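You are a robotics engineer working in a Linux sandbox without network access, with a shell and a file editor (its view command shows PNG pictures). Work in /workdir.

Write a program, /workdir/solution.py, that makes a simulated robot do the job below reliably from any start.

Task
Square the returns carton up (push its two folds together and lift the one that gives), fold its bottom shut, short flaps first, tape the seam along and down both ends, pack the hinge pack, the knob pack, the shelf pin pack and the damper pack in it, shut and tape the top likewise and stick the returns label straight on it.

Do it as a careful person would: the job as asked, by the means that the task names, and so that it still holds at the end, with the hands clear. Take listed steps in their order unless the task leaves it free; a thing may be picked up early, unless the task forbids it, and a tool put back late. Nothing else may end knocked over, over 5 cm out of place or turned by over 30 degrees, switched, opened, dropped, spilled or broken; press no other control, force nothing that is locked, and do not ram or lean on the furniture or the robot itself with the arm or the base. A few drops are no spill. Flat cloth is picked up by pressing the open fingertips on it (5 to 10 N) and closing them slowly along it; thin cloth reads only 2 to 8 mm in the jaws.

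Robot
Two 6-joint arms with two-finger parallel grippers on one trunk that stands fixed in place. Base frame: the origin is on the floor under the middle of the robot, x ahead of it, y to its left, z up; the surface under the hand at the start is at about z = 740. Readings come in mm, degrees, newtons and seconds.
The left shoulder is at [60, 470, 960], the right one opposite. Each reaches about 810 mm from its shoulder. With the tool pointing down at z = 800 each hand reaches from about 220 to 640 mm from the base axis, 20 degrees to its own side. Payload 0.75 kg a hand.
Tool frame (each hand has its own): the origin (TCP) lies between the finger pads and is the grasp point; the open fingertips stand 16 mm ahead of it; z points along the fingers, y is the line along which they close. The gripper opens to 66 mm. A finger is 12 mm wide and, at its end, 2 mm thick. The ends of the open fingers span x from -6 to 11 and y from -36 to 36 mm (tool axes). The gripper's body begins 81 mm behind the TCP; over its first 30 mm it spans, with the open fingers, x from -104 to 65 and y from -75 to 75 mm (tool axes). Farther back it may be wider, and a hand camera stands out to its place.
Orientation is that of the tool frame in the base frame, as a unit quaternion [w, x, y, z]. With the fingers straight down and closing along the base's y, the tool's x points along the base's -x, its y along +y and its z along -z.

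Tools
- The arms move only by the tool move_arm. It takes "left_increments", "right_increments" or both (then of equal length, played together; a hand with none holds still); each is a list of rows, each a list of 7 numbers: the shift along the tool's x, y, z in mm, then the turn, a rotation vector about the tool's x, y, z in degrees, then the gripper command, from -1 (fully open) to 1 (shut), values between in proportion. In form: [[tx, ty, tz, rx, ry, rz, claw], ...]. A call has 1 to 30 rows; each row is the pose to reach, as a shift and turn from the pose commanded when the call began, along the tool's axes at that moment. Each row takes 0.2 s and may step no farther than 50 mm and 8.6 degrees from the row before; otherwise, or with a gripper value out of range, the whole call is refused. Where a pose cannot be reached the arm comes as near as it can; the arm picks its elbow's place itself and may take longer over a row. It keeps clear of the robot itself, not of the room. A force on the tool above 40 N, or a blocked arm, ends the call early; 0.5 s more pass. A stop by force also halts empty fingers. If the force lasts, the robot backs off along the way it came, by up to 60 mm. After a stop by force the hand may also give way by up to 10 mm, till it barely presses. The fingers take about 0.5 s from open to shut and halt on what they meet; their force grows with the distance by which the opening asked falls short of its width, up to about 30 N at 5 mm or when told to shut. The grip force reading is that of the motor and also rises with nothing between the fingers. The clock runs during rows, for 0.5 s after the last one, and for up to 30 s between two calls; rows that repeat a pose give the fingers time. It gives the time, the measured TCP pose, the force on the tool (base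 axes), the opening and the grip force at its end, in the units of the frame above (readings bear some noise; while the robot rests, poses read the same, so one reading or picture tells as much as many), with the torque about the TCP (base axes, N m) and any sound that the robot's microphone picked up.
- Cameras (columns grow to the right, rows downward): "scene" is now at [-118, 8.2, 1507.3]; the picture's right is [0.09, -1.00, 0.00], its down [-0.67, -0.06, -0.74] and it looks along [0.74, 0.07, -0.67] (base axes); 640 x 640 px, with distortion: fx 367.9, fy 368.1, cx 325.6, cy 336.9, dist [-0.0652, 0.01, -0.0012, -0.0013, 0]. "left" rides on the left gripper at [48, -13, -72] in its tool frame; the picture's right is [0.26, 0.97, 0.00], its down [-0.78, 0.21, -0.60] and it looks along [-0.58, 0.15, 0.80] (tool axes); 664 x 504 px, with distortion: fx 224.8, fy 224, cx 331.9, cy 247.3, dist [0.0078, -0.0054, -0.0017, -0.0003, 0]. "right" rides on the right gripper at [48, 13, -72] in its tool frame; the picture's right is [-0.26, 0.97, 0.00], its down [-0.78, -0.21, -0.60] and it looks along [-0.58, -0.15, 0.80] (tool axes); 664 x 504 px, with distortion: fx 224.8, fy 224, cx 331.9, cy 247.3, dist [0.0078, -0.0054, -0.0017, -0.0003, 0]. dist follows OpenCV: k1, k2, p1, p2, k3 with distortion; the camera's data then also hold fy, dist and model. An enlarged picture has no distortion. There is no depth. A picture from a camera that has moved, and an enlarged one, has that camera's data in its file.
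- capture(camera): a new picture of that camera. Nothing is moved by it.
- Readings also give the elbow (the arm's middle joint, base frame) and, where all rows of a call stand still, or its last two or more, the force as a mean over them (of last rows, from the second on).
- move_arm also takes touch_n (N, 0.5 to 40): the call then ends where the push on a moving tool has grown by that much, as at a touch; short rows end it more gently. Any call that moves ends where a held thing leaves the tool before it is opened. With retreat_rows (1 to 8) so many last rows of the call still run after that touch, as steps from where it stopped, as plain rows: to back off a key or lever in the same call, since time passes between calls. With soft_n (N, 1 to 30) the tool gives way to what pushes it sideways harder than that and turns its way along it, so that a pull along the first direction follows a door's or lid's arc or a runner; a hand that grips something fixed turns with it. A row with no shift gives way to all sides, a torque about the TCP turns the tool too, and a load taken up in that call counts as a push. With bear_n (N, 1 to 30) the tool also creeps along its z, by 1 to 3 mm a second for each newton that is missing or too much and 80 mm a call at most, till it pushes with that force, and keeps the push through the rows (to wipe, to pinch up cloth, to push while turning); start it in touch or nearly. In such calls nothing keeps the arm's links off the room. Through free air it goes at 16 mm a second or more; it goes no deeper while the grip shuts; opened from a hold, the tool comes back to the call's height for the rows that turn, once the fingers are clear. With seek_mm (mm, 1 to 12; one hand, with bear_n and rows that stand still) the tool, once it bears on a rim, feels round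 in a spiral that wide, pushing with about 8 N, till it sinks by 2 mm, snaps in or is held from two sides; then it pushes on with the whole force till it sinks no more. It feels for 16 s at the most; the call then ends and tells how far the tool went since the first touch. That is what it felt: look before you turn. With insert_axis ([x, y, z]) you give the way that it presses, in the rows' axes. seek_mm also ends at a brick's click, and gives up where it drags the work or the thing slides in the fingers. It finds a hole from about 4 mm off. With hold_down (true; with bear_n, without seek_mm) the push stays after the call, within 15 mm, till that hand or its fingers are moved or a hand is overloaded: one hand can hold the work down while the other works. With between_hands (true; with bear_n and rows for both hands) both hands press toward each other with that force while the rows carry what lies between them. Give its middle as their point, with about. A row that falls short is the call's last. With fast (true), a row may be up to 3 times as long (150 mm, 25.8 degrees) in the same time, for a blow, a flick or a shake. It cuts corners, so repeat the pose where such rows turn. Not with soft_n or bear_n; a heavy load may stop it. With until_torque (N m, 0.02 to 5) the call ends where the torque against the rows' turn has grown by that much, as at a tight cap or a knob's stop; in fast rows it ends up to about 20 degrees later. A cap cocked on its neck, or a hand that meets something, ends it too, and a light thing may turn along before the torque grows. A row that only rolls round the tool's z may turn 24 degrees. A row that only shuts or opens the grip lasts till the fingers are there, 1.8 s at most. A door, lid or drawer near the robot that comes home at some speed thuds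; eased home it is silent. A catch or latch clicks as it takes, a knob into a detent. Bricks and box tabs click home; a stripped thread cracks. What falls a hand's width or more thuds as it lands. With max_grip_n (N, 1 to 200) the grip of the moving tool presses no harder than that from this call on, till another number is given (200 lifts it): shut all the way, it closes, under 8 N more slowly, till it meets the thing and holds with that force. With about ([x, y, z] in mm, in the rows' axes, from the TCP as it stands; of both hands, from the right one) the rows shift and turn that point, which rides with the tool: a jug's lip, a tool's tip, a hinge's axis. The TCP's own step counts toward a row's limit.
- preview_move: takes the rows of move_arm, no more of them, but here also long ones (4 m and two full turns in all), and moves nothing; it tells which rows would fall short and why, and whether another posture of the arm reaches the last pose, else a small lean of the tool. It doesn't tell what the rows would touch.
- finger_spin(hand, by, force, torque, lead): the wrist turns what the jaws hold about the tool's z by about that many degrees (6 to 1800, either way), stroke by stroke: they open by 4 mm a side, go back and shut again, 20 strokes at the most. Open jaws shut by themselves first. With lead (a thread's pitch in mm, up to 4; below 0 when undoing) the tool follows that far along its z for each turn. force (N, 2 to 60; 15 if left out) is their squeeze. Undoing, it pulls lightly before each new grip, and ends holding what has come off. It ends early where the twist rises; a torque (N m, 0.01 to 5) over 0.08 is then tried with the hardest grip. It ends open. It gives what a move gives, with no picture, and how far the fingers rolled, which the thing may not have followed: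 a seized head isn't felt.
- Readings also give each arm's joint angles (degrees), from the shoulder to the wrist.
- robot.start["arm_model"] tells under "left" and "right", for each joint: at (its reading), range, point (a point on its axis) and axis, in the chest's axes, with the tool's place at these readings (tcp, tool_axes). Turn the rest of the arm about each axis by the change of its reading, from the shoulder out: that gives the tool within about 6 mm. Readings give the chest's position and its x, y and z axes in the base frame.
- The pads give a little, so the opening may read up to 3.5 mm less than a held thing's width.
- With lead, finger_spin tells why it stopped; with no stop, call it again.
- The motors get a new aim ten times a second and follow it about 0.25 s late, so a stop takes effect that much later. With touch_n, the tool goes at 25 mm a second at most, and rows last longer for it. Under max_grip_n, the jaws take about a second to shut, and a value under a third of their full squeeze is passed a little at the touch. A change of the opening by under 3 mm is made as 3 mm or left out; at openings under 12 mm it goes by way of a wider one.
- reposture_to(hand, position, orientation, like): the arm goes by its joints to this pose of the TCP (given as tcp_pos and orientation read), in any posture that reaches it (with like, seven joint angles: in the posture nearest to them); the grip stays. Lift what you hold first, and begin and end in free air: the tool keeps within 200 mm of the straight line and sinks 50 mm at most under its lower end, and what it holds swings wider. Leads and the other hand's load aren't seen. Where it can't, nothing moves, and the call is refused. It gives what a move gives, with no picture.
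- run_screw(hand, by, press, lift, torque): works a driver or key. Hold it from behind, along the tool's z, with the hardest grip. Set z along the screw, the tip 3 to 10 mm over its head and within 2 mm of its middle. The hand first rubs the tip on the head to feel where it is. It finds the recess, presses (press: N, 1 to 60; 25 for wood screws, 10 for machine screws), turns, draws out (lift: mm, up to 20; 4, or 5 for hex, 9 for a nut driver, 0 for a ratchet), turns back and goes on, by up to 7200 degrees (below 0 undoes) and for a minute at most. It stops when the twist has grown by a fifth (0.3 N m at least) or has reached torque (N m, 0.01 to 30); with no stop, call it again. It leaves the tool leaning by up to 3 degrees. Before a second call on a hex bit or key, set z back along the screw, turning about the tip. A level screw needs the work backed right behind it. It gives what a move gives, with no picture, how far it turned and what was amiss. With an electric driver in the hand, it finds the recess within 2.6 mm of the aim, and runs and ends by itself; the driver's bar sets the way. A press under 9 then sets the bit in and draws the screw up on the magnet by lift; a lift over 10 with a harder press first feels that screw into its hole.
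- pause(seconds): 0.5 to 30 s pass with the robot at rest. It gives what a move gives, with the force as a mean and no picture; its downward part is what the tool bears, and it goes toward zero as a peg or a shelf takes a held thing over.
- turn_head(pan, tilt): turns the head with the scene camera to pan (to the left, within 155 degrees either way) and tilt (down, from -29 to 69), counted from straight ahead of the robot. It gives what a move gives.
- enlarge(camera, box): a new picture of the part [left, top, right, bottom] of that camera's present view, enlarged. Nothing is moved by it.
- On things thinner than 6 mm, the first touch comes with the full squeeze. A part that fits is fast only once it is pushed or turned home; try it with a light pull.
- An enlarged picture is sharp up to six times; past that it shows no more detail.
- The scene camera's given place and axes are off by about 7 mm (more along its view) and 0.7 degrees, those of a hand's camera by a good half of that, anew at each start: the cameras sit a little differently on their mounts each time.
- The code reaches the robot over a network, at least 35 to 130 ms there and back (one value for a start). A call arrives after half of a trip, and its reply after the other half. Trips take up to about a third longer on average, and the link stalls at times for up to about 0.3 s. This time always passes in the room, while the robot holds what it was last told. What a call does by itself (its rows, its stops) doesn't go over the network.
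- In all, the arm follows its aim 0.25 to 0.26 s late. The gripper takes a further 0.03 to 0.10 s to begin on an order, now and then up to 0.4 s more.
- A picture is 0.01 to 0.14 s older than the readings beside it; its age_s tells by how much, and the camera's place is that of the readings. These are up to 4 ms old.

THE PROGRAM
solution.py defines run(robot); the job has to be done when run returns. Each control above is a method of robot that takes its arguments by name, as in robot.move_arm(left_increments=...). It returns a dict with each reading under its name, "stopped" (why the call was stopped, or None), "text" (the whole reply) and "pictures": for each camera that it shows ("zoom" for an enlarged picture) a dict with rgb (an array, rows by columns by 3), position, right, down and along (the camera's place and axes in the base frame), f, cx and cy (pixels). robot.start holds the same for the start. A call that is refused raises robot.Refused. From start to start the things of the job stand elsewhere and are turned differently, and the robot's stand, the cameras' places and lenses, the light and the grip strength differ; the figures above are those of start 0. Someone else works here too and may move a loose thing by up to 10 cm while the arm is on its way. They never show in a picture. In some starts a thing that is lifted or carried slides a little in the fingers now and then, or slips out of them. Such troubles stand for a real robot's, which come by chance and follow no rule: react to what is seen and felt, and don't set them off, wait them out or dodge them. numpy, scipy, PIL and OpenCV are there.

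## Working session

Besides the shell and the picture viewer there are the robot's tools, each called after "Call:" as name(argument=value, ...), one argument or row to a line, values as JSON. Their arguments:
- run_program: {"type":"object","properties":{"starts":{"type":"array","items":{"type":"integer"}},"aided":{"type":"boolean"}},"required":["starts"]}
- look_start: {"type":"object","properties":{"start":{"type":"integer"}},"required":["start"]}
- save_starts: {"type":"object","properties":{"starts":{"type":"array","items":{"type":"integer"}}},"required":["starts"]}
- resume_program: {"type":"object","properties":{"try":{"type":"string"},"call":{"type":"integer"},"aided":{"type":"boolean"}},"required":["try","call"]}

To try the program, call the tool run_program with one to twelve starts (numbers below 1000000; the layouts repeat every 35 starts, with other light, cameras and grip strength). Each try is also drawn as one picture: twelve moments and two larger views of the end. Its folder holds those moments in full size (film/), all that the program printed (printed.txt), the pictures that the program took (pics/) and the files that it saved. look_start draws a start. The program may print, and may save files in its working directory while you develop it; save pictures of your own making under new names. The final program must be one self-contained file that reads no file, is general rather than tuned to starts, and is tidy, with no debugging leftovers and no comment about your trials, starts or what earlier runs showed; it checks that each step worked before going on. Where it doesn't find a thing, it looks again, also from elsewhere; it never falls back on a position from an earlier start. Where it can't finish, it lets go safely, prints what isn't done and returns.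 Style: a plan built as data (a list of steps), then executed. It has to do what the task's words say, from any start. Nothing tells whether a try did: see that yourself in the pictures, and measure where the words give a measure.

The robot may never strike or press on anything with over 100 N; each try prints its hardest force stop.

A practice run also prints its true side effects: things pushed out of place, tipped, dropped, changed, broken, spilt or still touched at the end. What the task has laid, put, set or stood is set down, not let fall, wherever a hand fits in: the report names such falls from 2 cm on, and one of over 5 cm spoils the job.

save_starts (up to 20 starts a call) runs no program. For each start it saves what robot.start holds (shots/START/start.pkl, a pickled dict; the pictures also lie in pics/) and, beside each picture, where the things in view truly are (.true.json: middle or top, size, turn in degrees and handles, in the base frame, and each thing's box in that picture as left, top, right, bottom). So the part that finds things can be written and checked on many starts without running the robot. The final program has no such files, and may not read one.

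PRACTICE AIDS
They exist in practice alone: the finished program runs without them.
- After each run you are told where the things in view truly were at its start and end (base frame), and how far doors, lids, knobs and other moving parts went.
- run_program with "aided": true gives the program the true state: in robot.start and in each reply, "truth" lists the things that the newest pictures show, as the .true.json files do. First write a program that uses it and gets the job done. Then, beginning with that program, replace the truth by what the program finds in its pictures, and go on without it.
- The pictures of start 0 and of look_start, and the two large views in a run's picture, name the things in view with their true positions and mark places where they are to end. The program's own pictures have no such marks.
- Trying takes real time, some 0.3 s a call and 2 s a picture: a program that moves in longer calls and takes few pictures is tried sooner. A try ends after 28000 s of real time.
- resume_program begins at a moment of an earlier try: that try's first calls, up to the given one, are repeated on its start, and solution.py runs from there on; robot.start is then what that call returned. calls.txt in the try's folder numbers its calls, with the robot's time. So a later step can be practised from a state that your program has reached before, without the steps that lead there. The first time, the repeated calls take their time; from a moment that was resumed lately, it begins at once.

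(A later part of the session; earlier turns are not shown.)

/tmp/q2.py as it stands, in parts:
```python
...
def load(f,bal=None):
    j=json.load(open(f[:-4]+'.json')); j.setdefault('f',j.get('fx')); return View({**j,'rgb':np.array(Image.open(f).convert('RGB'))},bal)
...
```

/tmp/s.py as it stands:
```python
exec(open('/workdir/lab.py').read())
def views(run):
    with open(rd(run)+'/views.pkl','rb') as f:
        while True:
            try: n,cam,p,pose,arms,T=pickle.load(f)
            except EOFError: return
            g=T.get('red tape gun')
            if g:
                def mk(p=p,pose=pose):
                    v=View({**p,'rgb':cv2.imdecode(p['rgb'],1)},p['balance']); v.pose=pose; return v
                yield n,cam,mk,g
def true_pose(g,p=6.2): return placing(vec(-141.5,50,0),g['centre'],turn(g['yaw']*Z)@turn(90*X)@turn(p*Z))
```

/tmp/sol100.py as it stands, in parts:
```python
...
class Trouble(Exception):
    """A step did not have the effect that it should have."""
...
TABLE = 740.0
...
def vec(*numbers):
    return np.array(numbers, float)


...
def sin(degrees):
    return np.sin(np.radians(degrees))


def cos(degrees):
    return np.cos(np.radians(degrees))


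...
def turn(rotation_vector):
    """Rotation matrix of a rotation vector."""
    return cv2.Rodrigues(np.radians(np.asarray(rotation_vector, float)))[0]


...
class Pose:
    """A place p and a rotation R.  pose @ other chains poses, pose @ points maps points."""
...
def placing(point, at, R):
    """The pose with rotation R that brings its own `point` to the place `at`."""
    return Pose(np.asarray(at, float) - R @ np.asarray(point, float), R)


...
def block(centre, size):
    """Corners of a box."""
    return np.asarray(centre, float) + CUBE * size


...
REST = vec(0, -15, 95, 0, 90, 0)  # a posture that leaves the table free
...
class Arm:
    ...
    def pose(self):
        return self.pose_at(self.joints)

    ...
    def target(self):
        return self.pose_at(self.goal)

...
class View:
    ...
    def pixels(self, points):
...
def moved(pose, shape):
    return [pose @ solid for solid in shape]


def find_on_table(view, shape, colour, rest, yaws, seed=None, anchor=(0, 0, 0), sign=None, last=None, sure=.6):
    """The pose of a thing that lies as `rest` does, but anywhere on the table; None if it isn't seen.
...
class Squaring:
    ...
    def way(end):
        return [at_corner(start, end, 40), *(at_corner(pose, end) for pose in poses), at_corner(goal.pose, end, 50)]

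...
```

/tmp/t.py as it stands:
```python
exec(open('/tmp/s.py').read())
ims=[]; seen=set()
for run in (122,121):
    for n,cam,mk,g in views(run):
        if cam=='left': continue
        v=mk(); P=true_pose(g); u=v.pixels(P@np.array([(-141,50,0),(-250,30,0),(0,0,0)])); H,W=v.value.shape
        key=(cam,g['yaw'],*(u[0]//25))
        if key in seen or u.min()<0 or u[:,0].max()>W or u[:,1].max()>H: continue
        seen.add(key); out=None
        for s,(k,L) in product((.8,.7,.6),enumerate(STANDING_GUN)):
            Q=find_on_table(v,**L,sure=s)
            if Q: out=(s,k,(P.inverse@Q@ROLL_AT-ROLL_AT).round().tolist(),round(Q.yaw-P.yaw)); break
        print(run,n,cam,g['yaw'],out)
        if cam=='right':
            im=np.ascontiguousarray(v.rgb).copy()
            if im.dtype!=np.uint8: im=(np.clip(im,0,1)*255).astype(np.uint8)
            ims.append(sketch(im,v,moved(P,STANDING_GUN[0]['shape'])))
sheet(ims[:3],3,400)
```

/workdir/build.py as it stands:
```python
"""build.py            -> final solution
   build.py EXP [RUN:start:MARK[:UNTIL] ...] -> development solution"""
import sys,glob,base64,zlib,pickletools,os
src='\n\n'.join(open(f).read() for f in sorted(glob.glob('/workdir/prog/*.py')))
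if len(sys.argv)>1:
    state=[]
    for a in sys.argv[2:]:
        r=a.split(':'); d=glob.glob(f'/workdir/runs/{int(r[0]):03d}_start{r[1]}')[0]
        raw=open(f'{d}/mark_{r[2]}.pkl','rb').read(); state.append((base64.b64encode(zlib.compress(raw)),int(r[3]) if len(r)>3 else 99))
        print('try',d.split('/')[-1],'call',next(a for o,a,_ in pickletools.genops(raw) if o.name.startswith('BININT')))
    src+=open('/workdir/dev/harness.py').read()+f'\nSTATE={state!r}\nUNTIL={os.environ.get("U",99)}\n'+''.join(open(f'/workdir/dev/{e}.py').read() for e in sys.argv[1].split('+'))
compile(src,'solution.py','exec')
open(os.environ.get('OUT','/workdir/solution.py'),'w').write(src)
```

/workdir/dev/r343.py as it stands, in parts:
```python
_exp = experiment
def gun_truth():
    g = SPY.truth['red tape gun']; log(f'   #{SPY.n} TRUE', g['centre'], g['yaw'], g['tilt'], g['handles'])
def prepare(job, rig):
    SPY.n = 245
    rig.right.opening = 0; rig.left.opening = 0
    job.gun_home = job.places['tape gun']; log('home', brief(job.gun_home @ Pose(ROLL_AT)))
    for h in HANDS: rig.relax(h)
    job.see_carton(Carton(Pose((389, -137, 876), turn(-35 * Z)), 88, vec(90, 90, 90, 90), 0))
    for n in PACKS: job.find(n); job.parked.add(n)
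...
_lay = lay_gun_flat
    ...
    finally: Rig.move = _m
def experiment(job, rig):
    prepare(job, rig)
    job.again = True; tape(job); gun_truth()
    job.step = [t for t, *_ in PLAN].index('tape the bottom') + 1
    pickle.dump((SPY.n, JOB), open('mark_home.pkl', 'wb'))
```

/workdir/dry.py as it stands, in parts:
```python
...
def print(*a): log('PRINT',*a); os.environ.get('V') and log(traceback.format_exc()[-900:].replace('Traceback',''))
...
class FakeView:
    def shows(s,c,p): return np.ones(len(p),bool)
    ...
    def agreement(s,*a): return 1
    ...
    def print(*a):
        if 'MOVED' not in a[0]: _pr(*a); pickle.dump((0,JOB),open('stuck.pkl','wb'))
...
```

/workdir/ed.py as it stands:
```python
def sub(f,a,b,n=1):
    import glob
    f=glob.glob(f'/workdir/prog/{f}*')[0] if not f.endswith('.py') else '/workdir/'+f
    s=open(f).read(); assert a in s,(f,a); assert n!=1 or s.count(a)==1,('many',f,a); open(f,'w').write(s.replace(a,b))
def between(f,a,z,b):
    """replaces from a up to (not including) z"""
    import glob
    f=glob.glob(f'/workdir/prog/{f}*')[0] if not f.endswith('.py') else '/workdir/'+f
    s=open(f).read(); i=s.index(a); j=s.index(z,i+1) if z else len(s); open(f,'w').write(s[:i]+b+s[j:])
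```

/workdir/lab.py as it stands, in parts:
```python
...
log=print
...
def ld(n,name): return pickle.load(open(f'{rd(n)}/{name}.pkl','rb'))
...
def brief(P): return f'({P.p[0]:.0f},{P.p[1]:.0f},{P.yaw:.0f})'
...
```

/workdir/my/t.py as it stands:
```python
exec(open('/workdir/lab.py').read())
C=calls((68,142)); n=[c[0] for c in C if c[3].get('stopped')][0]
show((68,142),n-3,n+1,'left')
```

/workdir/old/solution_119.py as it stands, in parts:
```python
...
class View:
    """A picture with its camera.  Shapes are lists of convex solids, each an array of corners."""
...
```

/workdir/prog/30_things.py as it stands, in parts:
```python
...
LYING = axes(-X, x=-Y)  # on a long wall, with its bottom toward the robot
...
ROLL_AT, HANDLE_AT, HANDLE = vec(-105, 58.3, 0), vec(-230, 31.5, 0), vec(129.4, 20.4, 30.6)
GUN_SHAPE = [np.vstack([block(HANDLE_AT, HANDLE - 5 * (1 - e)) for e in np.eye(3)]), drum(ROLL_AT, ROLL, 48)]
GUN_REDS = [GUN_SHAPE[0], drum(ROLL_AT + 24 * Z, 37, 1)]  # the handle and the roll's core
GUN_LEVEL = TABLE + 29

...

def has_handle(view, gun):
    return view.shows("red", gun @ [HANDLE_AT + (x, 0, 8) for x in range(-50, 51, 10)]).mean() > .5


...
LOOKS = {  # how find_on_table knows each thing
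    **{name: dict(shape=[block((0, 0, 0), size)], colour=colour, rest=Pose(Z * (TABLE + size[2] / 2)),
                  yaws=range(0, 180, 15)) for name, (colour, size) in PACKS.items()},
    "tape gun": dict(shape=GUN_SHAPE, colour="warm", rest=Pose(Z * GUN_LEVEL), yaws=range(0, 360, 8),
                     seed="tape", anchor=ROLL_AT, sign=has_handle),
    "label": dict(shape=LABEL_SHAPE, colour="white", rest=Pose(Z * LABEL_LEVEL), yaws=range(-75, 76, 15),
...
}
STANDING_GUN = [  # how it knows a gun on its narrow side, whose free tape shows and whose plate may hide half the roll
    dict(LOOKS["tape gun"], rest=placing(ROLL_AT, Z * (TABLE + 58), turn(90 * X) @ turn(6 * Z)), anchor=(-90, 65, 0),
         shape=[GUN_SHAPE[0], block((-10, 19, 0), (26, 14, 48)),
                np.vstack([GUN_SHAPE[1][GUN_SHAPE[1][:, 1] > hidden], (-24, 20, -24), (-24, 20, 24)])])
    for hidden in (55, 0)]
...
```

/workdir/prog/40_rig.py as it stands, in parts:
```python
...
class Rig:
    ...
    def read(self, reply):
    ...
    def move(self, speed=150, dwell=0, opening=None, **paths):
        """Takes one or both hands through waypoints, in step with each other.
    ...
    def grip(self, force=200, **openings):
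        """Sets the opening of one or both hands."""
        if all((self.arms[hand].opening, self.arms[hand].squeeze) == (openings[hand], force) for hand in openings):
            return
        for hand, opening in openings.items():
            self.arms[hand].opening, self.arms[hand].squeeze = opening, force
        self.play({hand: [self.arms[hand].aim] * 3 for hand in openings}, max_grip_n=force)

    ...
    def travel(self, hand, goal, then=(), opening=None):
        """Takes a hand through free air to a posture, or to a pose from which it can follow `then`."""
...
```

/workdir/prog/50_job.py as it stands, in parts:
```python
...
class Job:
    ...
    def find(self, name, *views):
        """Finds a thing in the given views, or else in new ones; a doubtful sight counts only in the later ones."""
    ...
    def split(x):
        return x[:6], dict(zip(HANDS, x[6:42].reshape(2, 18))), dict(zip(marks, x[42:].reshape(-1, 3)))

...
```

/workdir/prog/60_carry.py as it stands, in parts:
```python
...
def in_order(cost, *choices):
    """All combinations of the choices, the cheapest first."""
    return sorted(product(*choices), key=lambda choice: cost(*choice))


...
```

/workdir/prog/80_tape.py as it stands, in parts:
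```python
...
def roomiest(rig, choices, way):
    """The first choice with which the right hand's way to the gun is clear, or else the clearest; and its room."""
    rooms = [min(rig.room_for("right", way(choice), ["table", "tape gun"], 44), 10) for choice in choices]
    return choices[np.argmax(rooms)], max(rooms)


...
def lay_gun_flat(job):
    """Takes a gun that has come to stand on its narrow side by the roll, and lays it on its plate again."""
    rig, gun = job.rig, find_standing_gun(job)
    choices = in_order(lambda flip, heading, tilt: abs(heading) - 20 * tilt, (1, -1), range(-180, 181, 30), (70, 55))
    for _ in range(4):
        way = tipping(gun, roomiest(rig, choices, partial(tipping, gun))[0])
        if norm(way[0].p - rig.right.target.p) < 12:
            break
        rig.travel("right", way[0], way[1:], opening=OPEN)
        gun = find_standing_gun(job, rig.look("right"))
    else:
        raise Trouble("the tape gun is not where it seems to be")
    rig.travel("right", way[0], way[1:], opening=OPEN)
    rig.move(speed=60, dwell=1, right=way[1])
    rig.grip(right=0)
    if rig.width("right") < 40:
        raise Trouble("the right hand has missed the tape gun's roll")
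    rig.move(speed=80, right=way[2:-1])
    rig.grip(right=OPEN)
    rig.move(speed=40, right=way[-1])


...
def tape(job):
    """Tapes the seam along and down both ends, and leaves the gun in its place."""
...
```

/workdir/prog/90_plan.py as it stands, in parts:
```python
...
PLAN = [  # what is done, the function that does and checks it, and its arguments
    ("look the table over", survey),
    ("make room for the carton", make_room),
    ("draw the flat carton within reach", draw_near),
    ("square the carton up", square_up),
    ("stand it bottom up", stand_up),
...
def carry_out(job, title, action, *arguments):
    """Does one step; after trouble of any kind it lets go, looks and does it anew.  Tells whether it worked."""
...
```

View /workdir/my/m.png

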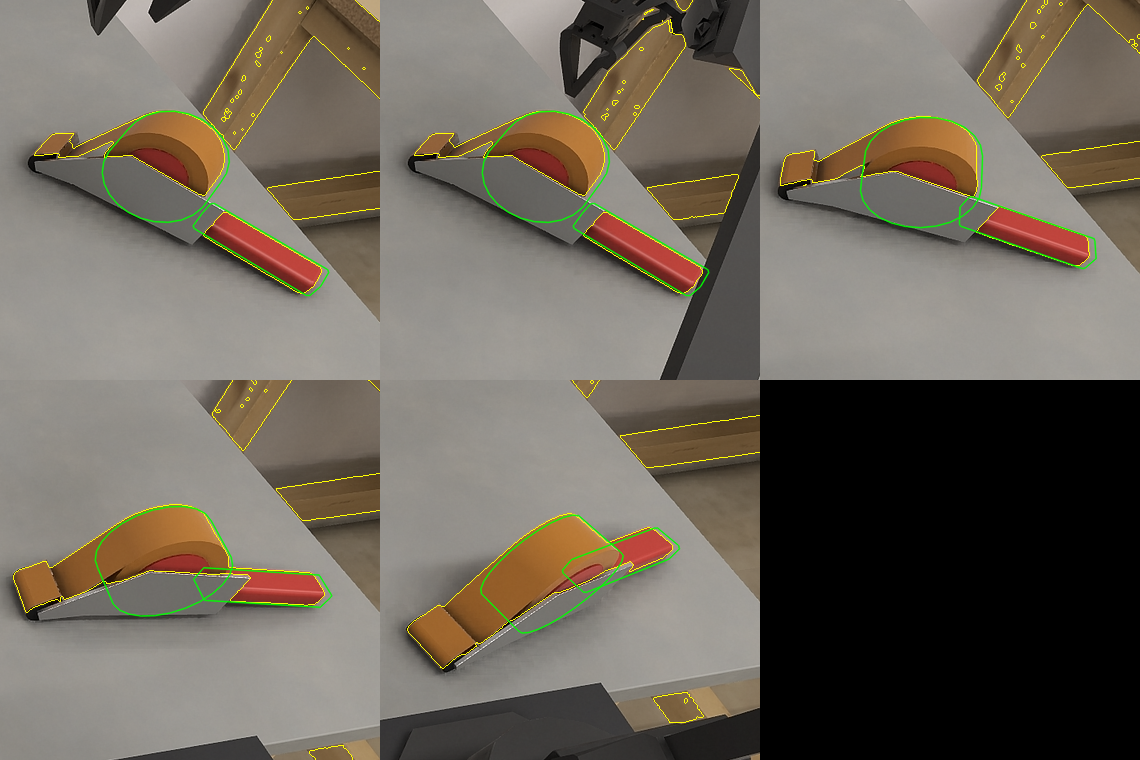

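```bash
cd /workdir && python3 - <<'E'
from ed import *
between('30',"STANDING_GUN = [","\nBULKS","""STANDING_GUN = [  # how it knows a gun on its narrow side, whose plate may hide half of the roll
    dict(LOOKS["tape gun"], shape=[GUN_SHAPE[0], GUN_SHAPE[1][GUN_SHAPE[1][:, 1] > hidden], *FREE_TAPE],
         rest=placing(ROLL_AT, Z * (TABLE + 58), turn(90 * X) @ turn(6 * Z)), anchor=(-90, 75, 0),
         sign=partial(has_handle, share=.25)) for hidden in (65, 0)]
""")
sub('30',"""def has_handle(view, gun):
    return view.shows("red", gun @ [HANDLE_AT + (x, 0, 8) for x in range(-50, 51, 10)]).mean() > .5""","""def has_handle(view, gun, share=.5):
    return view.shows("red", gun @ [HANDLE_AT + (x, 0, 8) for x in range(-50, 51, 10)]).mean() > share""")
sub('30',"GUN_LEVEL = ","FREE_TAPE = [Pose((-42, 55, 0), turn(-58 * Z)) @ block((0, 0, 0), (80, 1, 48)), block((-10, 21, 0), (26, 10, 48))]\nGUN_LEVEL = ")
E
sed -i "s/if key in seen or u.min()<0 or u\[:,0\].max()>W or u\[:,1\].max()>H: continue/u=u[:1] if cam=='right' else u\n        if key in seen or u.min()<0 or u[:,0].max()>W or u[:,1].max()>H: continue/" /tmp/t.py; python3 /tmp/t.py
```

```text
122 257 scene 38.0 (0.6, 0, [4.0, -1.0, -2.0], 0)
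122 259 scene 38.0 (0.6, 0, [4.0, -1.0, -3.0], 0)
122 261 scene 38.0 (0.6, 0, [5.0, -1.0, -3.0], 0)
122 293 scene 38.0 (0.6, 0, [4.0, -1.0, -3.0], 0)
122 295 right 38.0 (0.8, 0, [1.0, -0.0, -1.0], 1)
122 301 scene 35.0 (0.6, 0, [4.0, -1.0, -7.0], 1)
121 297 scene 58.0 (0.8, 0, [5.0, -1.0, -1.0], 1)
121 299 scene 58.0 (0.8, 0, [5.0, -1.0, -1.0], 1)
121 300 scene 58.0 (0.8, 0, [4.0, -1.0, -1.0], 1)
121 302 scene 58.0 (0.8, 0, [5.0, -1.0, -1.0], 0)
121 338 scene 81.0 (0.8, 0, [2.0, -0.0, 2.0], 1)
121 340 scene 81.0 (0.8, 0, [2.0, -0.0, 2.0], 1)
121 341 scene 81.0 (0.8, 0, [2.0, -0.0, 2.0], 1)
121 343 scene 81.0 (0.8, 0, [3.0, -1.0, 1.0], 1)
121 379 scene 105.0 (0.7, 1, [5.0, -1.0, 5.0], 3)
121 381 scene 105.0 (0.7, 1, [10.0, -1.0, 4.0], 3)
121 382 scene 105.0 (0.7, 1, [3.0, -1.0, 3.0], 1)
121 384 scene 105.0 (0.7, 1, [2.0, -0.0, 6.0], 3)
121 417 scene 105.0 (0.7, 1, [3.0, -1.0, 6.0], 3)
```

View /workdir/my/m.png

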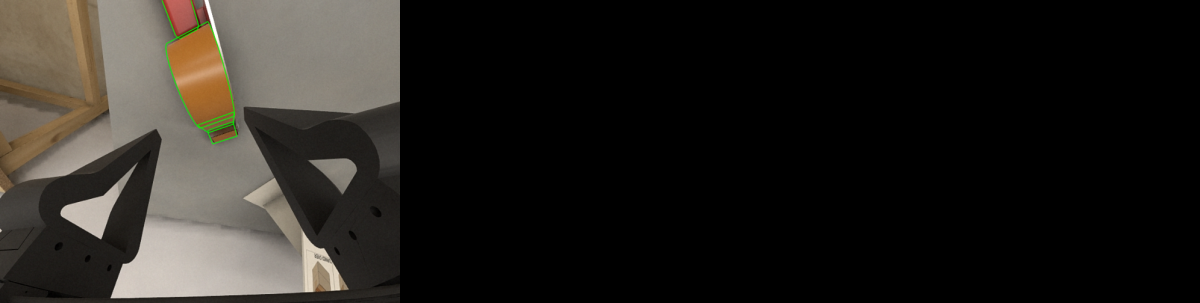

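```bash
cd /workdir && python3 - <<'E'
from ed import *
sub('80',"""    rig.move(speed=60, dwell=1, right=way[1])
    rig.grip(right=0)
""","""    for height in (22, 11, 0):
        rig.move(speed=60, dwell=1, right=way[1] + height * Z)
        if rig.right.pose.p[2] - rig.right.target.p[2] > 7:
            raise Trouble("the fingers have come down on the tape gun")
    rig.grip(right=0)
""")
E
python3 build.py p+r343 120:343:1
```

```text
try 120_start343 call 40
```

Call:
resume_program(
  try="119_start343",
  call=245,
  aided=true,
)

```text
start 343: the program ran to its end; ended at 689 s after 77 calls; force stops 0; side effects: none; picture: runs/123_start343/film.png
truly, at the start (base frame, mm): returns carton middle [381.0, -181.0, 742.0], turned -98.0 degrees; hinge pack middle [318.0, 40.0, 759.0], turned -96.0 degrees; returns carton inside top [337.0, -175.0, 828.0], turned -98.0 degrees; knob pack middle [310.0, 256.0, 758.0], turned -170.0 degrees; shelf pin pack middle [402.0, 102.0, 755.0], turned 119.0 degrees; damper pack middle [421.0, 275.0, 756.0], turned 84.0 degrees; returns label middle [545.0, 149.0, 815.0], turned -90.0 degrees; label feeder middle [571.0, 149.0, 777.0], turned -90.0 degrees; returns carton left bottom flap middle [297.0, -135.0, 749.0], turned to 0.0 degrees (shut 90.0, open 0.0); returns carton front bottom flap middle [288.0, -169.0, 742.0], turned to 0.0 degrees (shut 90.0, open 0.0); returns carton left wall middle [386.0, -146.0, 749.0], turned to 2.0 degrees (shut 90.0, open 0.0); returns carton left top flap middle [475.0, -158.0, 749.0], turned to 0.0 degrees (shut 90.0, open 0.0); returns carton back bottom flap middle [266.0, -337.0, 752.0], turned to 0.0 degrees (shut 90.0, open 0.0); returns carton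 front top flap middle [474.0, -194.0, 742.0], turned to 0.0 degrees (shut 90.0, open 0.0); returns carton back wall middle [359.0, -350.0, 752.0], turned to 178.0 degrees (shut 90.0, open 0.0); returns carton back top flap middle [452.0, -362.0, 752.0], turned to 0.0 degrees (shut 90.0, open 0.0)
truly, at the end (base frame, mm): returns carton middle [339.0, -209.0, 876.0], turned -35.0 degrees; hinge pack middle [344.0, 182.0, 759.0], turned -180.0 degrees; returns carton inside top [389.0, -137.0, 921.0], turned -35.0 degrees; knob pack middle [307.0, 291.0, 758.0], turned -169.0 degrees; shelf pin pack middle [510.0, 300.0, 755.0], turned -90.0 degrees; damper pack middle [421.0, 275.0, 756.0], turned 84.0 degrees; returns label middle [545.0, 149.0, 815.0], turned -90.0 degrees; red tape gun middle [427.0, -690.0, 769.0], turned 72.0 degrees
truly, parts that move: returns carton left bottom flap turns from 90 (shut) to 0 (open) degrees: 0 at the start, 0 to 90 on the way, 90 at the end; returns carton front bottom flap turns from 90 (shut) to 0 (open) degrees: 0 at the start, 0 to 90.2 on the way, 90.2 at the end; returns carton left wall turns from 90 (shut) to 0 (open) degrees: 2 at the start, 2 to 87.7 on the way, 87.7 at the end; returns carton left top flap turns from 90 (shut) to 0 (open) degrees: 0 at the start, 0 to 0 on the way, -0 at the end; returns carton back bottom flap turns from 90 (shut) to 0 (open) degrees: 0 at the start, 0 to 90.3 on the way, 90.3 at the end; returns carton front top flap turns from 90 (shut) to 0 (open) degrees: 0 at the start, 0 to 0.9 on the way, 0.9 at the end; returns carton back wall turns from 90 (shut) to 0 (open) degrees: 178 at the start, 92.3 to 178 on the way, 92.3 at the end; returns carton back top flap turns from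 90 (shut) to 0 (open) degrees: 0 at the start, 0 to 0.2 on the way, 0.2 at the end
```

```bash
cd /workdir && cp old/solution_119.py solution.py; tail -n +8 runs/123_start343/log.txt | grep -v '^  *[~^]\|File' | head -40 | cut -c1-170; ls runs/123_start343/pics | grep png | sed 's/.png//' | tail -n +23 | head -40 | tr '\n' ' '
```

```text
   #293 TRUE [488.0, -760.0, 786.0] 38.0 90 [[416.0, -816.0, 758.0]]
   seen after 1 489,-755,786 418,-812,758 [0.1 1.  0. ]
   #295 TRUE [488.0, -760.0, 786.0] 38.0 90 [[416.0, -816.0, 758.0]]
   seen after 0 488,-760,786 416,-817,758 [0.1 1.  0. ]
   w 64.2 F [1.4, -0.2, 2.3] 
   #297 TRUE [488.0, -760.0, 786.0] 38.0 90 [[416.0, -816.0, 758.0]]
   w 64.2 F [-3.0, 2.2, 0.5] 
   #299 TRUE [488.0, -760.0, 786.0] 38.0 90 [[416.0, -816.0, 758.0]]
   w 64.2 F [1.0, -0.8, 2.3] 
   #301 TRUE [488.0, -760.0, 786.0] 38.0 90 [[416.0, -816.0, 758.0]]
    !! #304 right near tape gun: -10
   w 49.6 F [1.5, -0.3, -1.7] 
   #304 TRUE [430.0, -637.0, 782.0] 45.0 20 [[375.0, -714.0, 772.0]]
    !! #307 right near tape gun: -18
   w 65.6 F [2.4, 0.6, -5.6] 
   #307 TRUE [423.0, -618.0, 769.0] 50.0 0 [[375.0, -700.0, 769.0]]
  #310 tape gun (553,-538,50) err(0.5,3.5,-0.0)
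  #312 tape gun (552,-539,50) err(-0.0,3.0,-0.1)
  #314 tape gun (553,-538,50) err(0.7,3.2,-0.1)
  #316 tape gun (552,-539,50) err(-0.1,2.7,-0.2)
#319 move_arm: stopped in row 12 (right hand): the held thing left the tool; the commanded pose is now the measured one
Traceback (most recent call last):
sol.Trouble: a move ended early (stopped in row 12 (right hand): the held thing left the tool; the commanded pose is now the measured one)

    T | retcar [ 339 -209  876] y-35 t90
336_right 338_zoom 340_right 343_zoom 345_zoom 347_zoom 350_zoom 353_zoom 355_zoom 358_right 360_zoom 362_right 368_scene 
```

```bash
cd /workdir && cat > /tmp/u.py <<'E'
exec(open('/workdir/lab.py').read())
import sys; sys.modules['sol']=sys.modules['__main__']
n,job=ld(120,'mark_1'); rig=job.rig; rig.reserve=8
choices = in_order(lambda flip, heading, tilt: abs(heading) - 20 * tilt, (1, -1), range(-180, 181, 30), (70, 55))
for p in ((460,-560),(520,-740),(360,-680),(420,-400)):
    out=[]
    for yaw in range(0,360,45):
        gun=placing(ROLL_AT,(*p,798),turn(yaw*Z)@STANDING_GUN[0]['rest'].R)
        c,r=roomiest(rig,choices,partial(tipping,gun)); out.append(f'{yaw}:{c[1]}/{c[2]}({r:.0f})')
    print(p,*out)
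E
time python3 /tmp/u.py; python3 - <<'E'
from ed import *
between('dev/r343.py','def experiment',None,'''def experiment(job, rig):
    prepare(job, rig); rig.obstacles.pop('tape gun')
    _t = tipping
    for change in (120, 75, 75):     # stands the gun at other headings
        globals()['tipping'] = lambda gun, c: _t(gun, (c[0], change, 0))
        rig.travel('right', REST); _lay(job); rig.travel('right', REST)
        try: log('FOUND AS LYING', brief(job.find('tape gun')))
        except Trouble: pass
    globals()['tipping'] = _t
    def again(job): job.again = True; tape(job)
    log('OK', carry_out(job, 'tape', again)); gun_truth()
    job.step = [t for t, *_ in PLAN].index('tape the bottom') + 1
    pickle.dump((SPY.n, JOB), open('mark_home.pkl', 'wb'))
    _exp(job, rig)
''')
E
python3 build.py p+r343 120:343:1
```

```text
(460, -560) 0:0/70(10) 45:0/70(10) 90:30/70(10) 135:0/70(10) 180:-30/70(10) 225:-90/70(10) 270:90/70(10) 315:30/70(10)
(520, -740) 0:0/70(10) 45:0/70(10) 90:30/70(10) 135:0/70(10) 180:-30/70(10) 225:-90/70(10) 270:90/70(10) 315:30/70(10)
(360, -680) 0:0/70(10) 45:0/70(10) 90:30/70(10) 135:0/70(10) 180:-30/70(10) 225:-90/70(10) 270:90/70(10) 315:30/70(10)
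(420, -400) 0:0/70(10) 45:0/70(10) 90:30/70(10) 135:0/70(10) 180:-30/70(10) 225:-90/70(10) 270:90/70(10) 315:30/70(10)
try 120_start343 call 40
real	0m13.783s
user	0m13.785s
sys	0m0.064s
```

Call:
resume_program(
  try="119_start343",
  call=245,
  aided=true,
)

```text
start 343: the program ran to its end; ended at 1724 s after 561 calls; force stops 0; side effects: none; picture: runs/124_start343/film.png
truly, at the start (base frame, mm): returns carton middle [381.0, -181.0, 742.0], turned -98.0 degrees; hinge pack middle [318.0, 40.0, 759.0], turned -96.0 degrees; returns carton inside top [337.0, -175.0, 828.0], turned -98.0 degrees; knob pack middle [310.0, 256.0, 758.0], turned -170.0 degrees; shelf pin pack middle [402.0, 102.0, 755.0], turned 119.0 degrees; damper pack middle [421.0, 275.0, 756.0], turned 84.0 degrees; returns label middle [545.0, 149.0, 815.0], turned -90.0 degrees; label feeder middle [571.0, 149.0, 777.0], turned -90.0 degrees; returns carton left bottom flap middle [297.0, -135.0, 749.0], turned to 0.0 degrees (shut 90.0, open 0.0); returns carton front bottom flap middle [288.0, -169.0, 742.0], turned to 0.0 degrees (shut 90.0, open 0.0); returns carton left wall middle [386.0, -146.0, 749.0], turned to 2.0 degrees (shut 90.0, open 0.0); returns carton left top flap middle [475.0, -158.0, 749.0], turned to 0.0 degrees (shut 90.0, open 0.0); returns carton back bottom flap middle [266.0, -337.0, 752.0], turned to 0.0 degrees (shut 90.0, open 0.0); returns carton front top flap middle [474.0, -194.0, 742.0], turned to 0.0 degrees (shut 90.0, open 0.0); returns carton back wall middle [359.0, -350.0, 752.0], turned to 178.0 degrees (shut 90.0, open 0.0); returns carton back top flap middle [452.0, -362.0, 752.0], turned to 0.0 degrees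 (shut 90.0, open 0.0)
truly, at the end (base frame, mm): returns carton middle [443.0, -71.0, 792.0], turned -36.0 degrees; returns label middle [419.0, -110.0, 845.0], turned -125.0 degrees; red tape gun middle [418.0, -578.0, 769.0], turned 10.0 degrees; returns carton back top flap middle [371.0, -180.0, 843.0], turned to 90.1 degrees (shut 90.0, open 0.0); returns carton right top flap middle [457.0, -191.0, 839.0], turned to 90.0 degrees (shut 90.0, open 0.0); returns carton back wall middle [345.0, -215.0, 792.0], turned to 92.3 degrees (shut 90.0, open 0.0); returns carton right wall middle [492.0, -215.0, 792.0], turned to 87.7 degrees (shut 90.0, open 0.0)
truly, parts that move: returns carton left bottom flap turns from 90 (shut) to 0 (open) degrees: 0 at the start, 0 to 90 on the way, 89.7 at the end; returns carton front bottom flap turns from 90 (shut) to 0 (open) degrees: 0 at the start, 0 to 90.2 on the way, 90 at the end; returns carton left wall turns from 90 (shut) to 0 (open) degrees: 2 at the start, 2 to 87.8 on the way, 87.7 at the end; returns carton left top flap turns from 90 (shut) to 0 (open) degrees: 0 at the start, 0 to 104.8 on the way, 90 at the end; returns carton back bottom flap turns from 90 (shut) to 0 (open) degrees: 0 at the start, 0 to 90.3 on the way, 90 at the end; returns carton front top flap turns from 90 (shut) to 0 (open) degrees: 0 at the start, 0 to 90.3 on the way, 90.3 at the end; returns carton back wall turns from 90 (shut) to 0 (open) degrees: 178 at the start, 92.2 to 178 on the way, 92.3 at the end; returns carton back top flap turns from 90 (shut) to 0 (open) degrees: 0 at the start, 0 to 90.3 on the way, 90.1 at the end
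tape: a move ended early (stopped in row 9 (right hand): the held thing left the tool; the commanded pose is now the measured one)
pack the hinge pack: the hinge pack has been moved
pack the hinge pack: the hinge pack does not come along
```

```bash
cd /workdir && cp old/solution_119.py solution.py; tail -n +7 runs/124_start343/log.txt | grep -v '^  *[~^]\|File\|carton (\|   w 6' | head -44 | cut -c1-150; grep "PRINT\|END\|GAVE" runs/124_start343/log.txt | cut -c1-150 | head
```

```text
   #254 TRUE [488.0, -760.0, 786.0] 38.0 90 [[416.0, -816.0, 758.0]]
   seen after 1 490,-755,786 418,-812,758 [0.1 1.  0. ]
   #256 TRUE [488.0, -760.0, 786.0] 38.0 90 [[416.0, -816.0, 758.0]]
   seen after 0 489,-758,786 418,-815,758 [0.1 1.  0. ]
  #301 tape gun (408,-521,167) err(9.6,-41.8,9.3)?
FOUND AS LYING (408,-521,167)
   #303 TRUE [511.0, -579.0, 786.0] 158.0 90 [[595.0, -613.0, 758.0]]
   seen after 1 489,-562,786 572,-599,758 [0.1 1.  0. ]
   #305 TRUE [511.0, -579.0, 786.0] 158.0 90 [[595.0, -613.0, 758.0]]
   seen after 0 511,-576,786 596,-609,758 [0.1 1.  0. ]
   #307 TRUE [511.0, -579.0, 786.0] 158.0 90 [[595.0, -613.0, 758.0]]
   seen after 0 511,-575,786 595,-609,758 [0.1 1.  0. ]
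  #320 tape gun (342,-680,-116) err(34.8,-41.2,10.5)
FOUND AS LYING (342,-680,-116)
   #321 TRUE [432.0, -556.0, 786.0] -127.0 90 [[487.0, -483.0, 758.0]]
   seen after 1 433,-553,786 489,-481,758 [0.1 1.  0. ]
   #323 TRUE [432.0, -556.0, 786.0] -127.0 90 [[487.0, -483.0, 758.0]]
   seen after 0 432,-553,786 487,-480,758 [0.1 1.  0. ]
   #407 TRUE [390.0, -631.0, 786.0] -52.0 90 [[334.0, -559.0, 758.0]]
   seen after 1 380,-617,786 324,-545,758 [0.1 1.  0. ]
   #409 TRUE [390.0, -631.0, 786.0] -52.0 90 [[334.0, -559.0, 758.0]]
   seen after 0 389,-630,786 333,-558,758 [0.1 1.  0. ]
   #411 TRUE [390.0, -631.0, 786.0] -52.0 90 [[334.0, -559.0, 758.0]]
   seen after 0 389,-630,786 333,-558,758 [0.1 1.  0. ]
   #412 TRUE [390.0, -631.0, 786.0] -52.0 90 [[334.0, -559.0, 758.0]]
   #414 TRUE [390.0, -631.0, 786.0] -52.0 90 [[334.0, -559.0, 758.0]]
   #416 TRUE [390.0, -631.0, 786.0] -52.0 90 [[334.0, -559.0, 758.0]]
    !! #419 right near tape gun: -7
   w 49.6 F [-6.3, -0.9, -0.3] 
   #419 TRUE [428.0, -603.0, 780.0] -16.0 20 [[334.0, -593.0, 770.0]]
    !! #422 right near tape gun: -7
   #422 TRUE [439.0, -581.0, 769.0] -15.0 0 [[344.0, -574.0, 769.0]]
  #425 tape gun (566,-661,-14) err(3.0,5.0,0.7)
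    !! #428 right near tape gun: -5
  #428 feel right 0.7
    !! #429 right near tape gun: -5
    !! #429 right near tape gun: -2
    !! #430 right near tape gun: -2
    !! #430 right near tape gun: -2
  #432 tape gun (545,-707,-16) err(2.0,3.6,0.1)
  #435 tape gun (544,-707,-16) err(1.1,4.3,0.2)
  #438 tape gun (545,-707,-16) err(2.0,3.6,0.1)
  #441 tape gun (545,-707,-16) err(1.7,3.9,0.2)
#444 move_arm: stopped in row 9 (right hand): the held thing left the tool; the commanded pose is now the measured one
PRINT tape: a move ended early (stopped in row 9 (right hand): the held thing left the tool; the commanded pose is now the measured one)
PRINT pack the hinge pack: the hinge pack has been moved
PRINT pack the hinge pack: the hinge pack does not come along
END #806 t1724
```

```bash
cd /workdir && cat > /tmp/t.py <<'E'
exec(open('/tmp/s.py').read())
import glob,os
seen=set(); lying=[]
CORE=[ROLL_AT+(25*cos(a),25*sin(a),24) for a in range(0,360,30)]
runs=[(int(os.path.basename(os.path.dirname(f))[:3]),int(os.path.dirname(f).split('start')[-1])) for f in sorted(glob.glob('/workdir/runs/*/views.pkl'))[::-1][:16]]
for run in runs:
  try:
    for n,cam,mk,g in views(run):
        if cam!='scene' or not (g['tilt']==90 or g['tilt']==0 and g['centre'][2]<771): continue
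        key=(run[1],g['tilt'],g['yaw']//8)
        if key in seen: continue
        v=mk(); P=true_pose(g) if g['tilt'] else placing(vec(-141.5,50,0),g['centre'],turn(g['yaw']*Z))
        u=v.pixels(P@np.array([(-141,50,0),(-250,30,0),(0,0,0)])); H,W=v.value.shape
        if u.min()<0 or u[:,0].max()>W or u[:,1].max()>H: continue
        seen.add(key); L=find_on_table(v,**LOOKS['tape gun'],sure=.6)
        S=[(find_on_table(v,**K,sure=.6),K) for K in STANDING_GUN]
        sa=max([v.agreement(moved(Q,K['shape']),'warm') for Q,K in S if Q],default=0)
        row=(g['yaw'],L and round(float(v.agreement(moved(L,GUN_SHAPE),'warm')),2),L and round(float(v.shows('red',L@CORE).mean()),2),round(float(sa),2))
        if g['tilt']: print('standing',run[0],*row)
        else: lying.append(row)
  except Exception as e: print(run,repr(e)[:60])
print('lying',*lying)
E
python3 /tmp/t.py
```

```text
standing 124 38.0 None None 0.82
standing 124 158.0 None None 0.85
standing 124 -127.0 0.82 0.17 0.92
standing 124 -52.0 None None 0.81
standing 124 146.0 None None 0.0
standing 124 -33.0 None None 0.0
standing 121 58.0 None None 0.84
standing 121 81.0 None None 0.81
standing 121 105.0 None None 0.78
standing 108 -36.0 None None 0.0
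lying (-15.0, 0.9, 1.0, 0.7) (-21.0, 0.9, 1.0, 0.7) (10.0, 0.95, 1.0, 0.7) (50.0, None, None, 0.0) (72.0, 0.9, 1.0, 0.0) (10.0, 0.96, 1.0, 0.7) (-8.0, 0.91, 1.0, 0.68) (70.0, 0.91, 1.0, 0.0) (62.0, 0.9, 1.0, 0.69) (10.0, 0.95, 1.0, 0.69) (45.0, 0.91, 1.0, 0.69) (7.0, 0.95, 1.0, 0.69) (51.0, 0.92, 1.0, 0.68) (18.0, 0.95, 1.0, 0.69) (72.0, 0.92, 1.0, 0.0)
```

```bash
cd /workdir && sed -n 452,455p old/solution_119.py; cat > /tmp/t.py <<'E'
exec(open('/tmp/s.py').read())
import glob,os,sys,collections
CORE=[ROLL_AT+(25*cos(a),25*sin(a),24) for a in range(0,360,30)]
sc=lambda v,L:(round(float(v.shows('red',L@CORE).mean()),2),round(float(v.shows('tape',L@CORE).mean()),2))
if sys.argv[1]=='114':
  C=collections.Counter()
  for run in (121,122,123,124):
    for n,cam,mk,g in views(run):
        if cam=='left' or g['centre'][2]>790: continue
        v=mk(); L=find_on_table(v,**LOOKS['tape gun'],sure=.6)
        if L: C[(g['tilt'],cam,sc(v,L))]+=1
  print(dict(C))
C=collections.Counter()
for d in sorted(glob.glob(f'/workdir/runs/{sys.argv[1]}_start*/pics/')):
    def V(f,b=None):
        p=json.load(open(f[:-4]+'.json')); p['rgb']=np.array(Image.open(f).convert('RGB')); return View(p,b)
    fs=sorted(glob.glob(d+'*.png')); w=V(d+'006_scene.png'); kinds=[f.split('_')[-1][:-4] for f in fs]
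    for i,f in enumerate(fs):
        if os.path.basename(f)[:3]=='008' or kinds[i]=='right' and i>20 and kinds[i-1]!='left' and json.load(open(f[:-4]+'.json'))['position'][1]<-450:
            v=V(f,w.balance if kinds[i]=='zoom' else None); L=find_on_table(v,**LOOKS['tape gun'],sure=.6)
            if L: C[(kinds[i],sc(v,L))]+=1
print(sys.argv[1],dict(C))
E
OMP_NUM_THREADS=1 python3 /tmp/t.py 114 & OMP_NUM_THREADS=1 python3 /tmp/t.py 119; wait
```

```text
    def shows(self, colour, points):
        """For each point, whether the picture has this colour there."""
        return self.sample(self.mask(colour), self.pixels(points)) > .5

119 {('zoom', (1.0, 0.0)): 12, ('right', (1.0, 0.0)): 46}
{(0, 'scene', (1.0, 0.0)): 13, (0, 'right', (1.0, 0.0)): 9, (90, 'scene', (0.17, 0.83)): 3, (90, 'scene', (0.17, 0.75)): 1, (20, 'scene', (0.58, 0.42)): 1}
114 {('zoom', (1.0, 0.0)): 12, ('right', (1.0, 0.0)): 49, ('right', (0.67, 0.25)): 1, ('right', (0.75, 0.25)): 1}
```

```bash
cd /workdir && ls && ls prog old && cat prog/30_things.py
```

```text
a1.py
a2.py
a3.py
a4.py
a5.py
a6.py
a7.py
a8.py
build.py
cal
calget.py
caltest.py
dev
dry.py
ed.py
ends.py
hidden.py
kin.py
lab.py
last.sh
mk.py
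mont.py
my
old
pick_views.py
pics
pics.py
prog
rep.py
runs
shots
solution.py
src
start0
tools.py
old:
80_tape_sliding.py
prog_067
prog_071
prog_080
prog_087
prog_091
prog_100
prog_109
prog_114
prog_119
prog_v0
solution_091.py
solution_100.py
solution_109.py
solution_114.py
solution_119.py

prog:
00_geometry.py
10_arm.py
20_vision.py
30_things.py
40_rig.py
50_job.py
60_carry.py
70_carton.py
80_tape.py
90_plan.py
# -------------------------------------------------------------------- things

LENGTH, WIDTH, HEIGHT, CARD, FLAP = 240.0, 170.0, 101.0, 3.6, 86.5  # of the carton, inside
END, SIDE, TOP = vec(LENGTH, WIDTH, HEIGHT) / 2 + CARD  # its outer faces, from its middle
SEAM = [(x, y, TOP) for x in range(-114, 115, 6) for y in (-7, 7)]  # points that the tape covers
FLAT = 2.0  # the angle between the walls of the flat carton
LYING = axes(-X, x=-Y)  # on a long wall, with its bottom toward the robot

PACKS = {  # colour, size
    "hinge pack": ("blue", vec(95, 55, 38)),
    "knob pack": ("green", vec(80, 50, 36)),
    "shelf pin pack": ("yellow", vec(65, 45, 30)),
    "damper pack": ("red", vec(75, 45, 32)),
}

# The gun's frame: origin in the roller's middle, x from the handle to the nose, z along the roller.
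ROLLER, ROLL = 12.0, 54.3  # radii
ROLL_AT, HANDLE_AT, HANDLE = vec(-105, 58.3, 0), vec(-230, 31.5, 0), vec(129.4, 20.4, 30.6)
GUN_SHAPE = [np.vstack([block(HANDLE_AT, HANDLE - 5 * (1 - e)) for e in np.eye(3)]), drum(ROLL_AT, ROLL, 48)]
GUN_REDS = [GUN_SHAPE[0], drum(ROLL_AT + 24 * Z, 37, 1)]  # the handle and the roll's core
FREE_TAPE = [Pose((-42, 55, 0), turn(-58 * Z)) @ block((0, 0, 0), (80, 1, 48)), block((-10, 21, 0), (26, 10, 48))]
GUN_LEVEL = TABLE + 29

LABEL = vec(114, 76, .4)  # its x runs from the free end into the feeder
LABEL_SHAPE = [block((0, 0, 0), LABEL)]
LABEL_LEVEL = TABLE + 75

FINGER = np.array([(-1.4, 0, 15.2), (8, 0, 15.2), (-1.4, 2, 15.2), (8, 2, 15.2),
                   (-14.3, 3.2, -22), (12, 3.2, -22), (-10, 17.6, -22), (15.8, 17.6, -22)]) + Y * OPEN / 2

FURNITURE = {
    "table": [(Pose((600, 0, TABLE - 100)), (1200, 2400, 200))],
    "stand": [(Pose((-117, 0, 773)), (600, 1240, 116))] + [(Pose((40, y, 880)), (190, 170, 200)) for y in (470, -470)],
}


class Carton:
    """The carton as it lies or stands on the table.

    Its frame has the origin in the middle, x along the long walls and z toward the end that is worked on.
    `corner` is the angle between its walls.  `upper` holds the angles of the flaps at that end, going
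    round from the one at -y, and `lower` that of all the others; a flap's angle is 90 when it is shut.
    """

    def __init__(self, pose, corner=90.0, upper=0.0, lower=0.0):
        self.corner, self.upper, self.lower = corner, upper + np.zeros(4), lower
        self.tilt = abs(angle_of(pose.R[2, 2], pose.R[2, 1]))
        self.lying = bool(self.tilt > 60 and self.upper.max() < 45)  # as it does before it is first stood up
        below = HEIGHT / 2 + (CARD if lower or self.tilt > 90 else FLAP) - .8
        height = (CARD + WIDTH / 2 * sin(corner)) * sin(self.tilt) + below * abs(cos(self.tilt))
        self.pose = Pose((*pose.p[:2], TABLE + height), pose.R)

    def but(self, **changes):
        return Carton(**{**dict(pose=self.pose, corner=self.corner, upper=self.upper, lower=self.lower), **changes})

    def rolled(self, tilt):
        """Rolled so far from standing, about its long axis."""
        return self.but(pose=Pose(self.pose.p, turn(self.pose.yaw * Z) @ turn(tilt * X)))

    def changed(self, change):
        return Carton(self.pose.slid(change[:3]), self.corner + change[3], self.upper + change[4:], self.lower)

    @property
    def plates(self):
        """Walls and flaps as boxes."""
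        slant = vec(cos(self.corner), sin(self.corner), 0)
        folds = [(a * LENGTH * X + b * WIDTH * slant) / 2 for a, b in ((-1, -1), (1, -1), (1, 1), (-1, 1))]
        plates = []
        for k, (start, end) in enumerate(zip(folds, folds[1:] + folds[:1])):
            wall = self.pose @ Pose((start + end) / 2, turn(angle_of(*(end - start)[:2]) * Z)) @ Pose(-Y * CARD / 2)
            length, height = norm(end - start), HEIGHT - 2 * CARD * (k % 2)
            plates.append((wall, (length, CARD, height)))
            for up, fold in ((1, self.upper[k]), (-1, self.lower)):
                hinge = wall @ Pose(up * Z * height / 2, turn(-up * fold * X))
                plates.append((hinge @ Pose(up * Z * FLAP / 2), (length - 6, CARD, FLAP)))
        return plates

    @property
    def shape(self):
        return [pose @ (CUBE * size) for pose, size in self.plates]

    def fitted(self, views):
        """The carton nearest to this one that has the outline which the views show."""
        flaps = np.where(self.lying | (self.upper > 85), .5, 20)
        spread = np.r_[25, 25, 12, .2 if self.corner < 5 else 12 if self.lying else 5, flaps]
        return self.changed(fit_outlines(lambda x: [(view, self.changed(x).shape, "brown") for view in views],
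                                         spread, (24, 14, 7, 3))[0])

    def sought(self, view):
        """A carton like this one, wherever in the view it is; None if there is none."""
        pose = find_on_table(view, moved(self.pose.inverse, self.shape), "brown", self.pose, range(-80, 81, 10))
        return pose and self.but(pose=pose)


def has_handle(view, gun, share=.5):
    return view.shows("red", gun @ [HANDLE_AT + (x, 0, 8) for x in range(-50, 51, 10)]).mean() > share


def lies_on_feeder(view, label):
    return view.sample(view.value, view.pixels(label @ [(10, -49, 0), (10, 49, 0), (71, 0, 0)]), 1.0).max() < .42


LOOKS = {  # how find_on_table knows each thing
    **{name: dict(shape=[block((0, 0, 0), size)], colour=colour, rest=Pose(Z * (TABLE + size[2] / 2)),
                  yaws=range(0, 180, 15)) for name, (colour, size) in PACKS.items()},
    "tape gun": dict(shape=GUN_SHAPE, colour="warm", rest=Pose(Z * GUN_LEVEL), yaws=range(0, 360, 8),
                     seed="tape", anchor=ROLL_AT, sign=has_handle),
    "label": dict(shape=LABEL_SHAPE, colour="white", rest=Pose(Z * LABEL_LEVEL), yaws=range(-75, 76, 15),
                  sign=lies_on_feeder),
}
STANDING_GUN = [  # how it knows a gun on its narrow side, whose plate may hide half of the roll
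    dict(LOOKS["tape gun"], shape=[GUN_SHAPE[0], GUN_SHAPE[1][GUN_SHAPE[1][:, 1] > hidden], *FREE_TAPE],
         rest=placing(ROLL_AT, Z * (TABLE + 58), turn(90 * X) @ turn(6 * Z)), anchor=(-90, 75, 0),
         sign=partial(has_handle, share=.25)) for hidden in (65, 0)]

BULKS = {  # boxes (middle, size) that cover each thing, in its own frame
    "tape gun": [(ROLL_AT, (104, 52, 54)), (ROLL_AT, (52, 104, 54)), (ROLL_AT, (82, 82, 54)),
                 (HANDLE_AT, HANDLE), ((-25, 12, 0), (80, 52, 54))],
    "label": [((26, 0, -37.5), (122, 122, 76)), ((0, 0, -3), (116, 80, 8))],
    **{name: [((0, 0, 0), size)] for name, (_, size) in PACKS.items()},
}

LOADS = {  # for each thing that is carried: its weight, where that acts, and balls (x, y, z, radius) that cover it
    "tape gun": (4, vec(-120, 50, 0), np.array(
        [(0, 0, z, 15) for z in (-15, 0, 15)] + [(-30, 15, z, 22) for z in (-9, 9)]
        + [(*(ROLL_AT + 28 * vec(cos(a), sin(a), 0)), 30) for a in range(0, 360, 60)]
        + [(x, 33, 0, 19) for x in range(-280, -160, 28)])),
    "label": (0, vec(0, 0, 0), np.array([(x, y, z, 8) for x, z in ((-48, 0), (-8, -30), (30, -66))
                                         for y in (-32, 32)])),
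    **{name: (1.2, vec(0, 0, 0), np.array([(*(size * (x, y, z)), 0) for x in (-.5, 0, .5) for y in (-.5, 0, .5)
                                           for z in (-.5, .5)])) for name, (_, size) in PACKS.items()},
}
```

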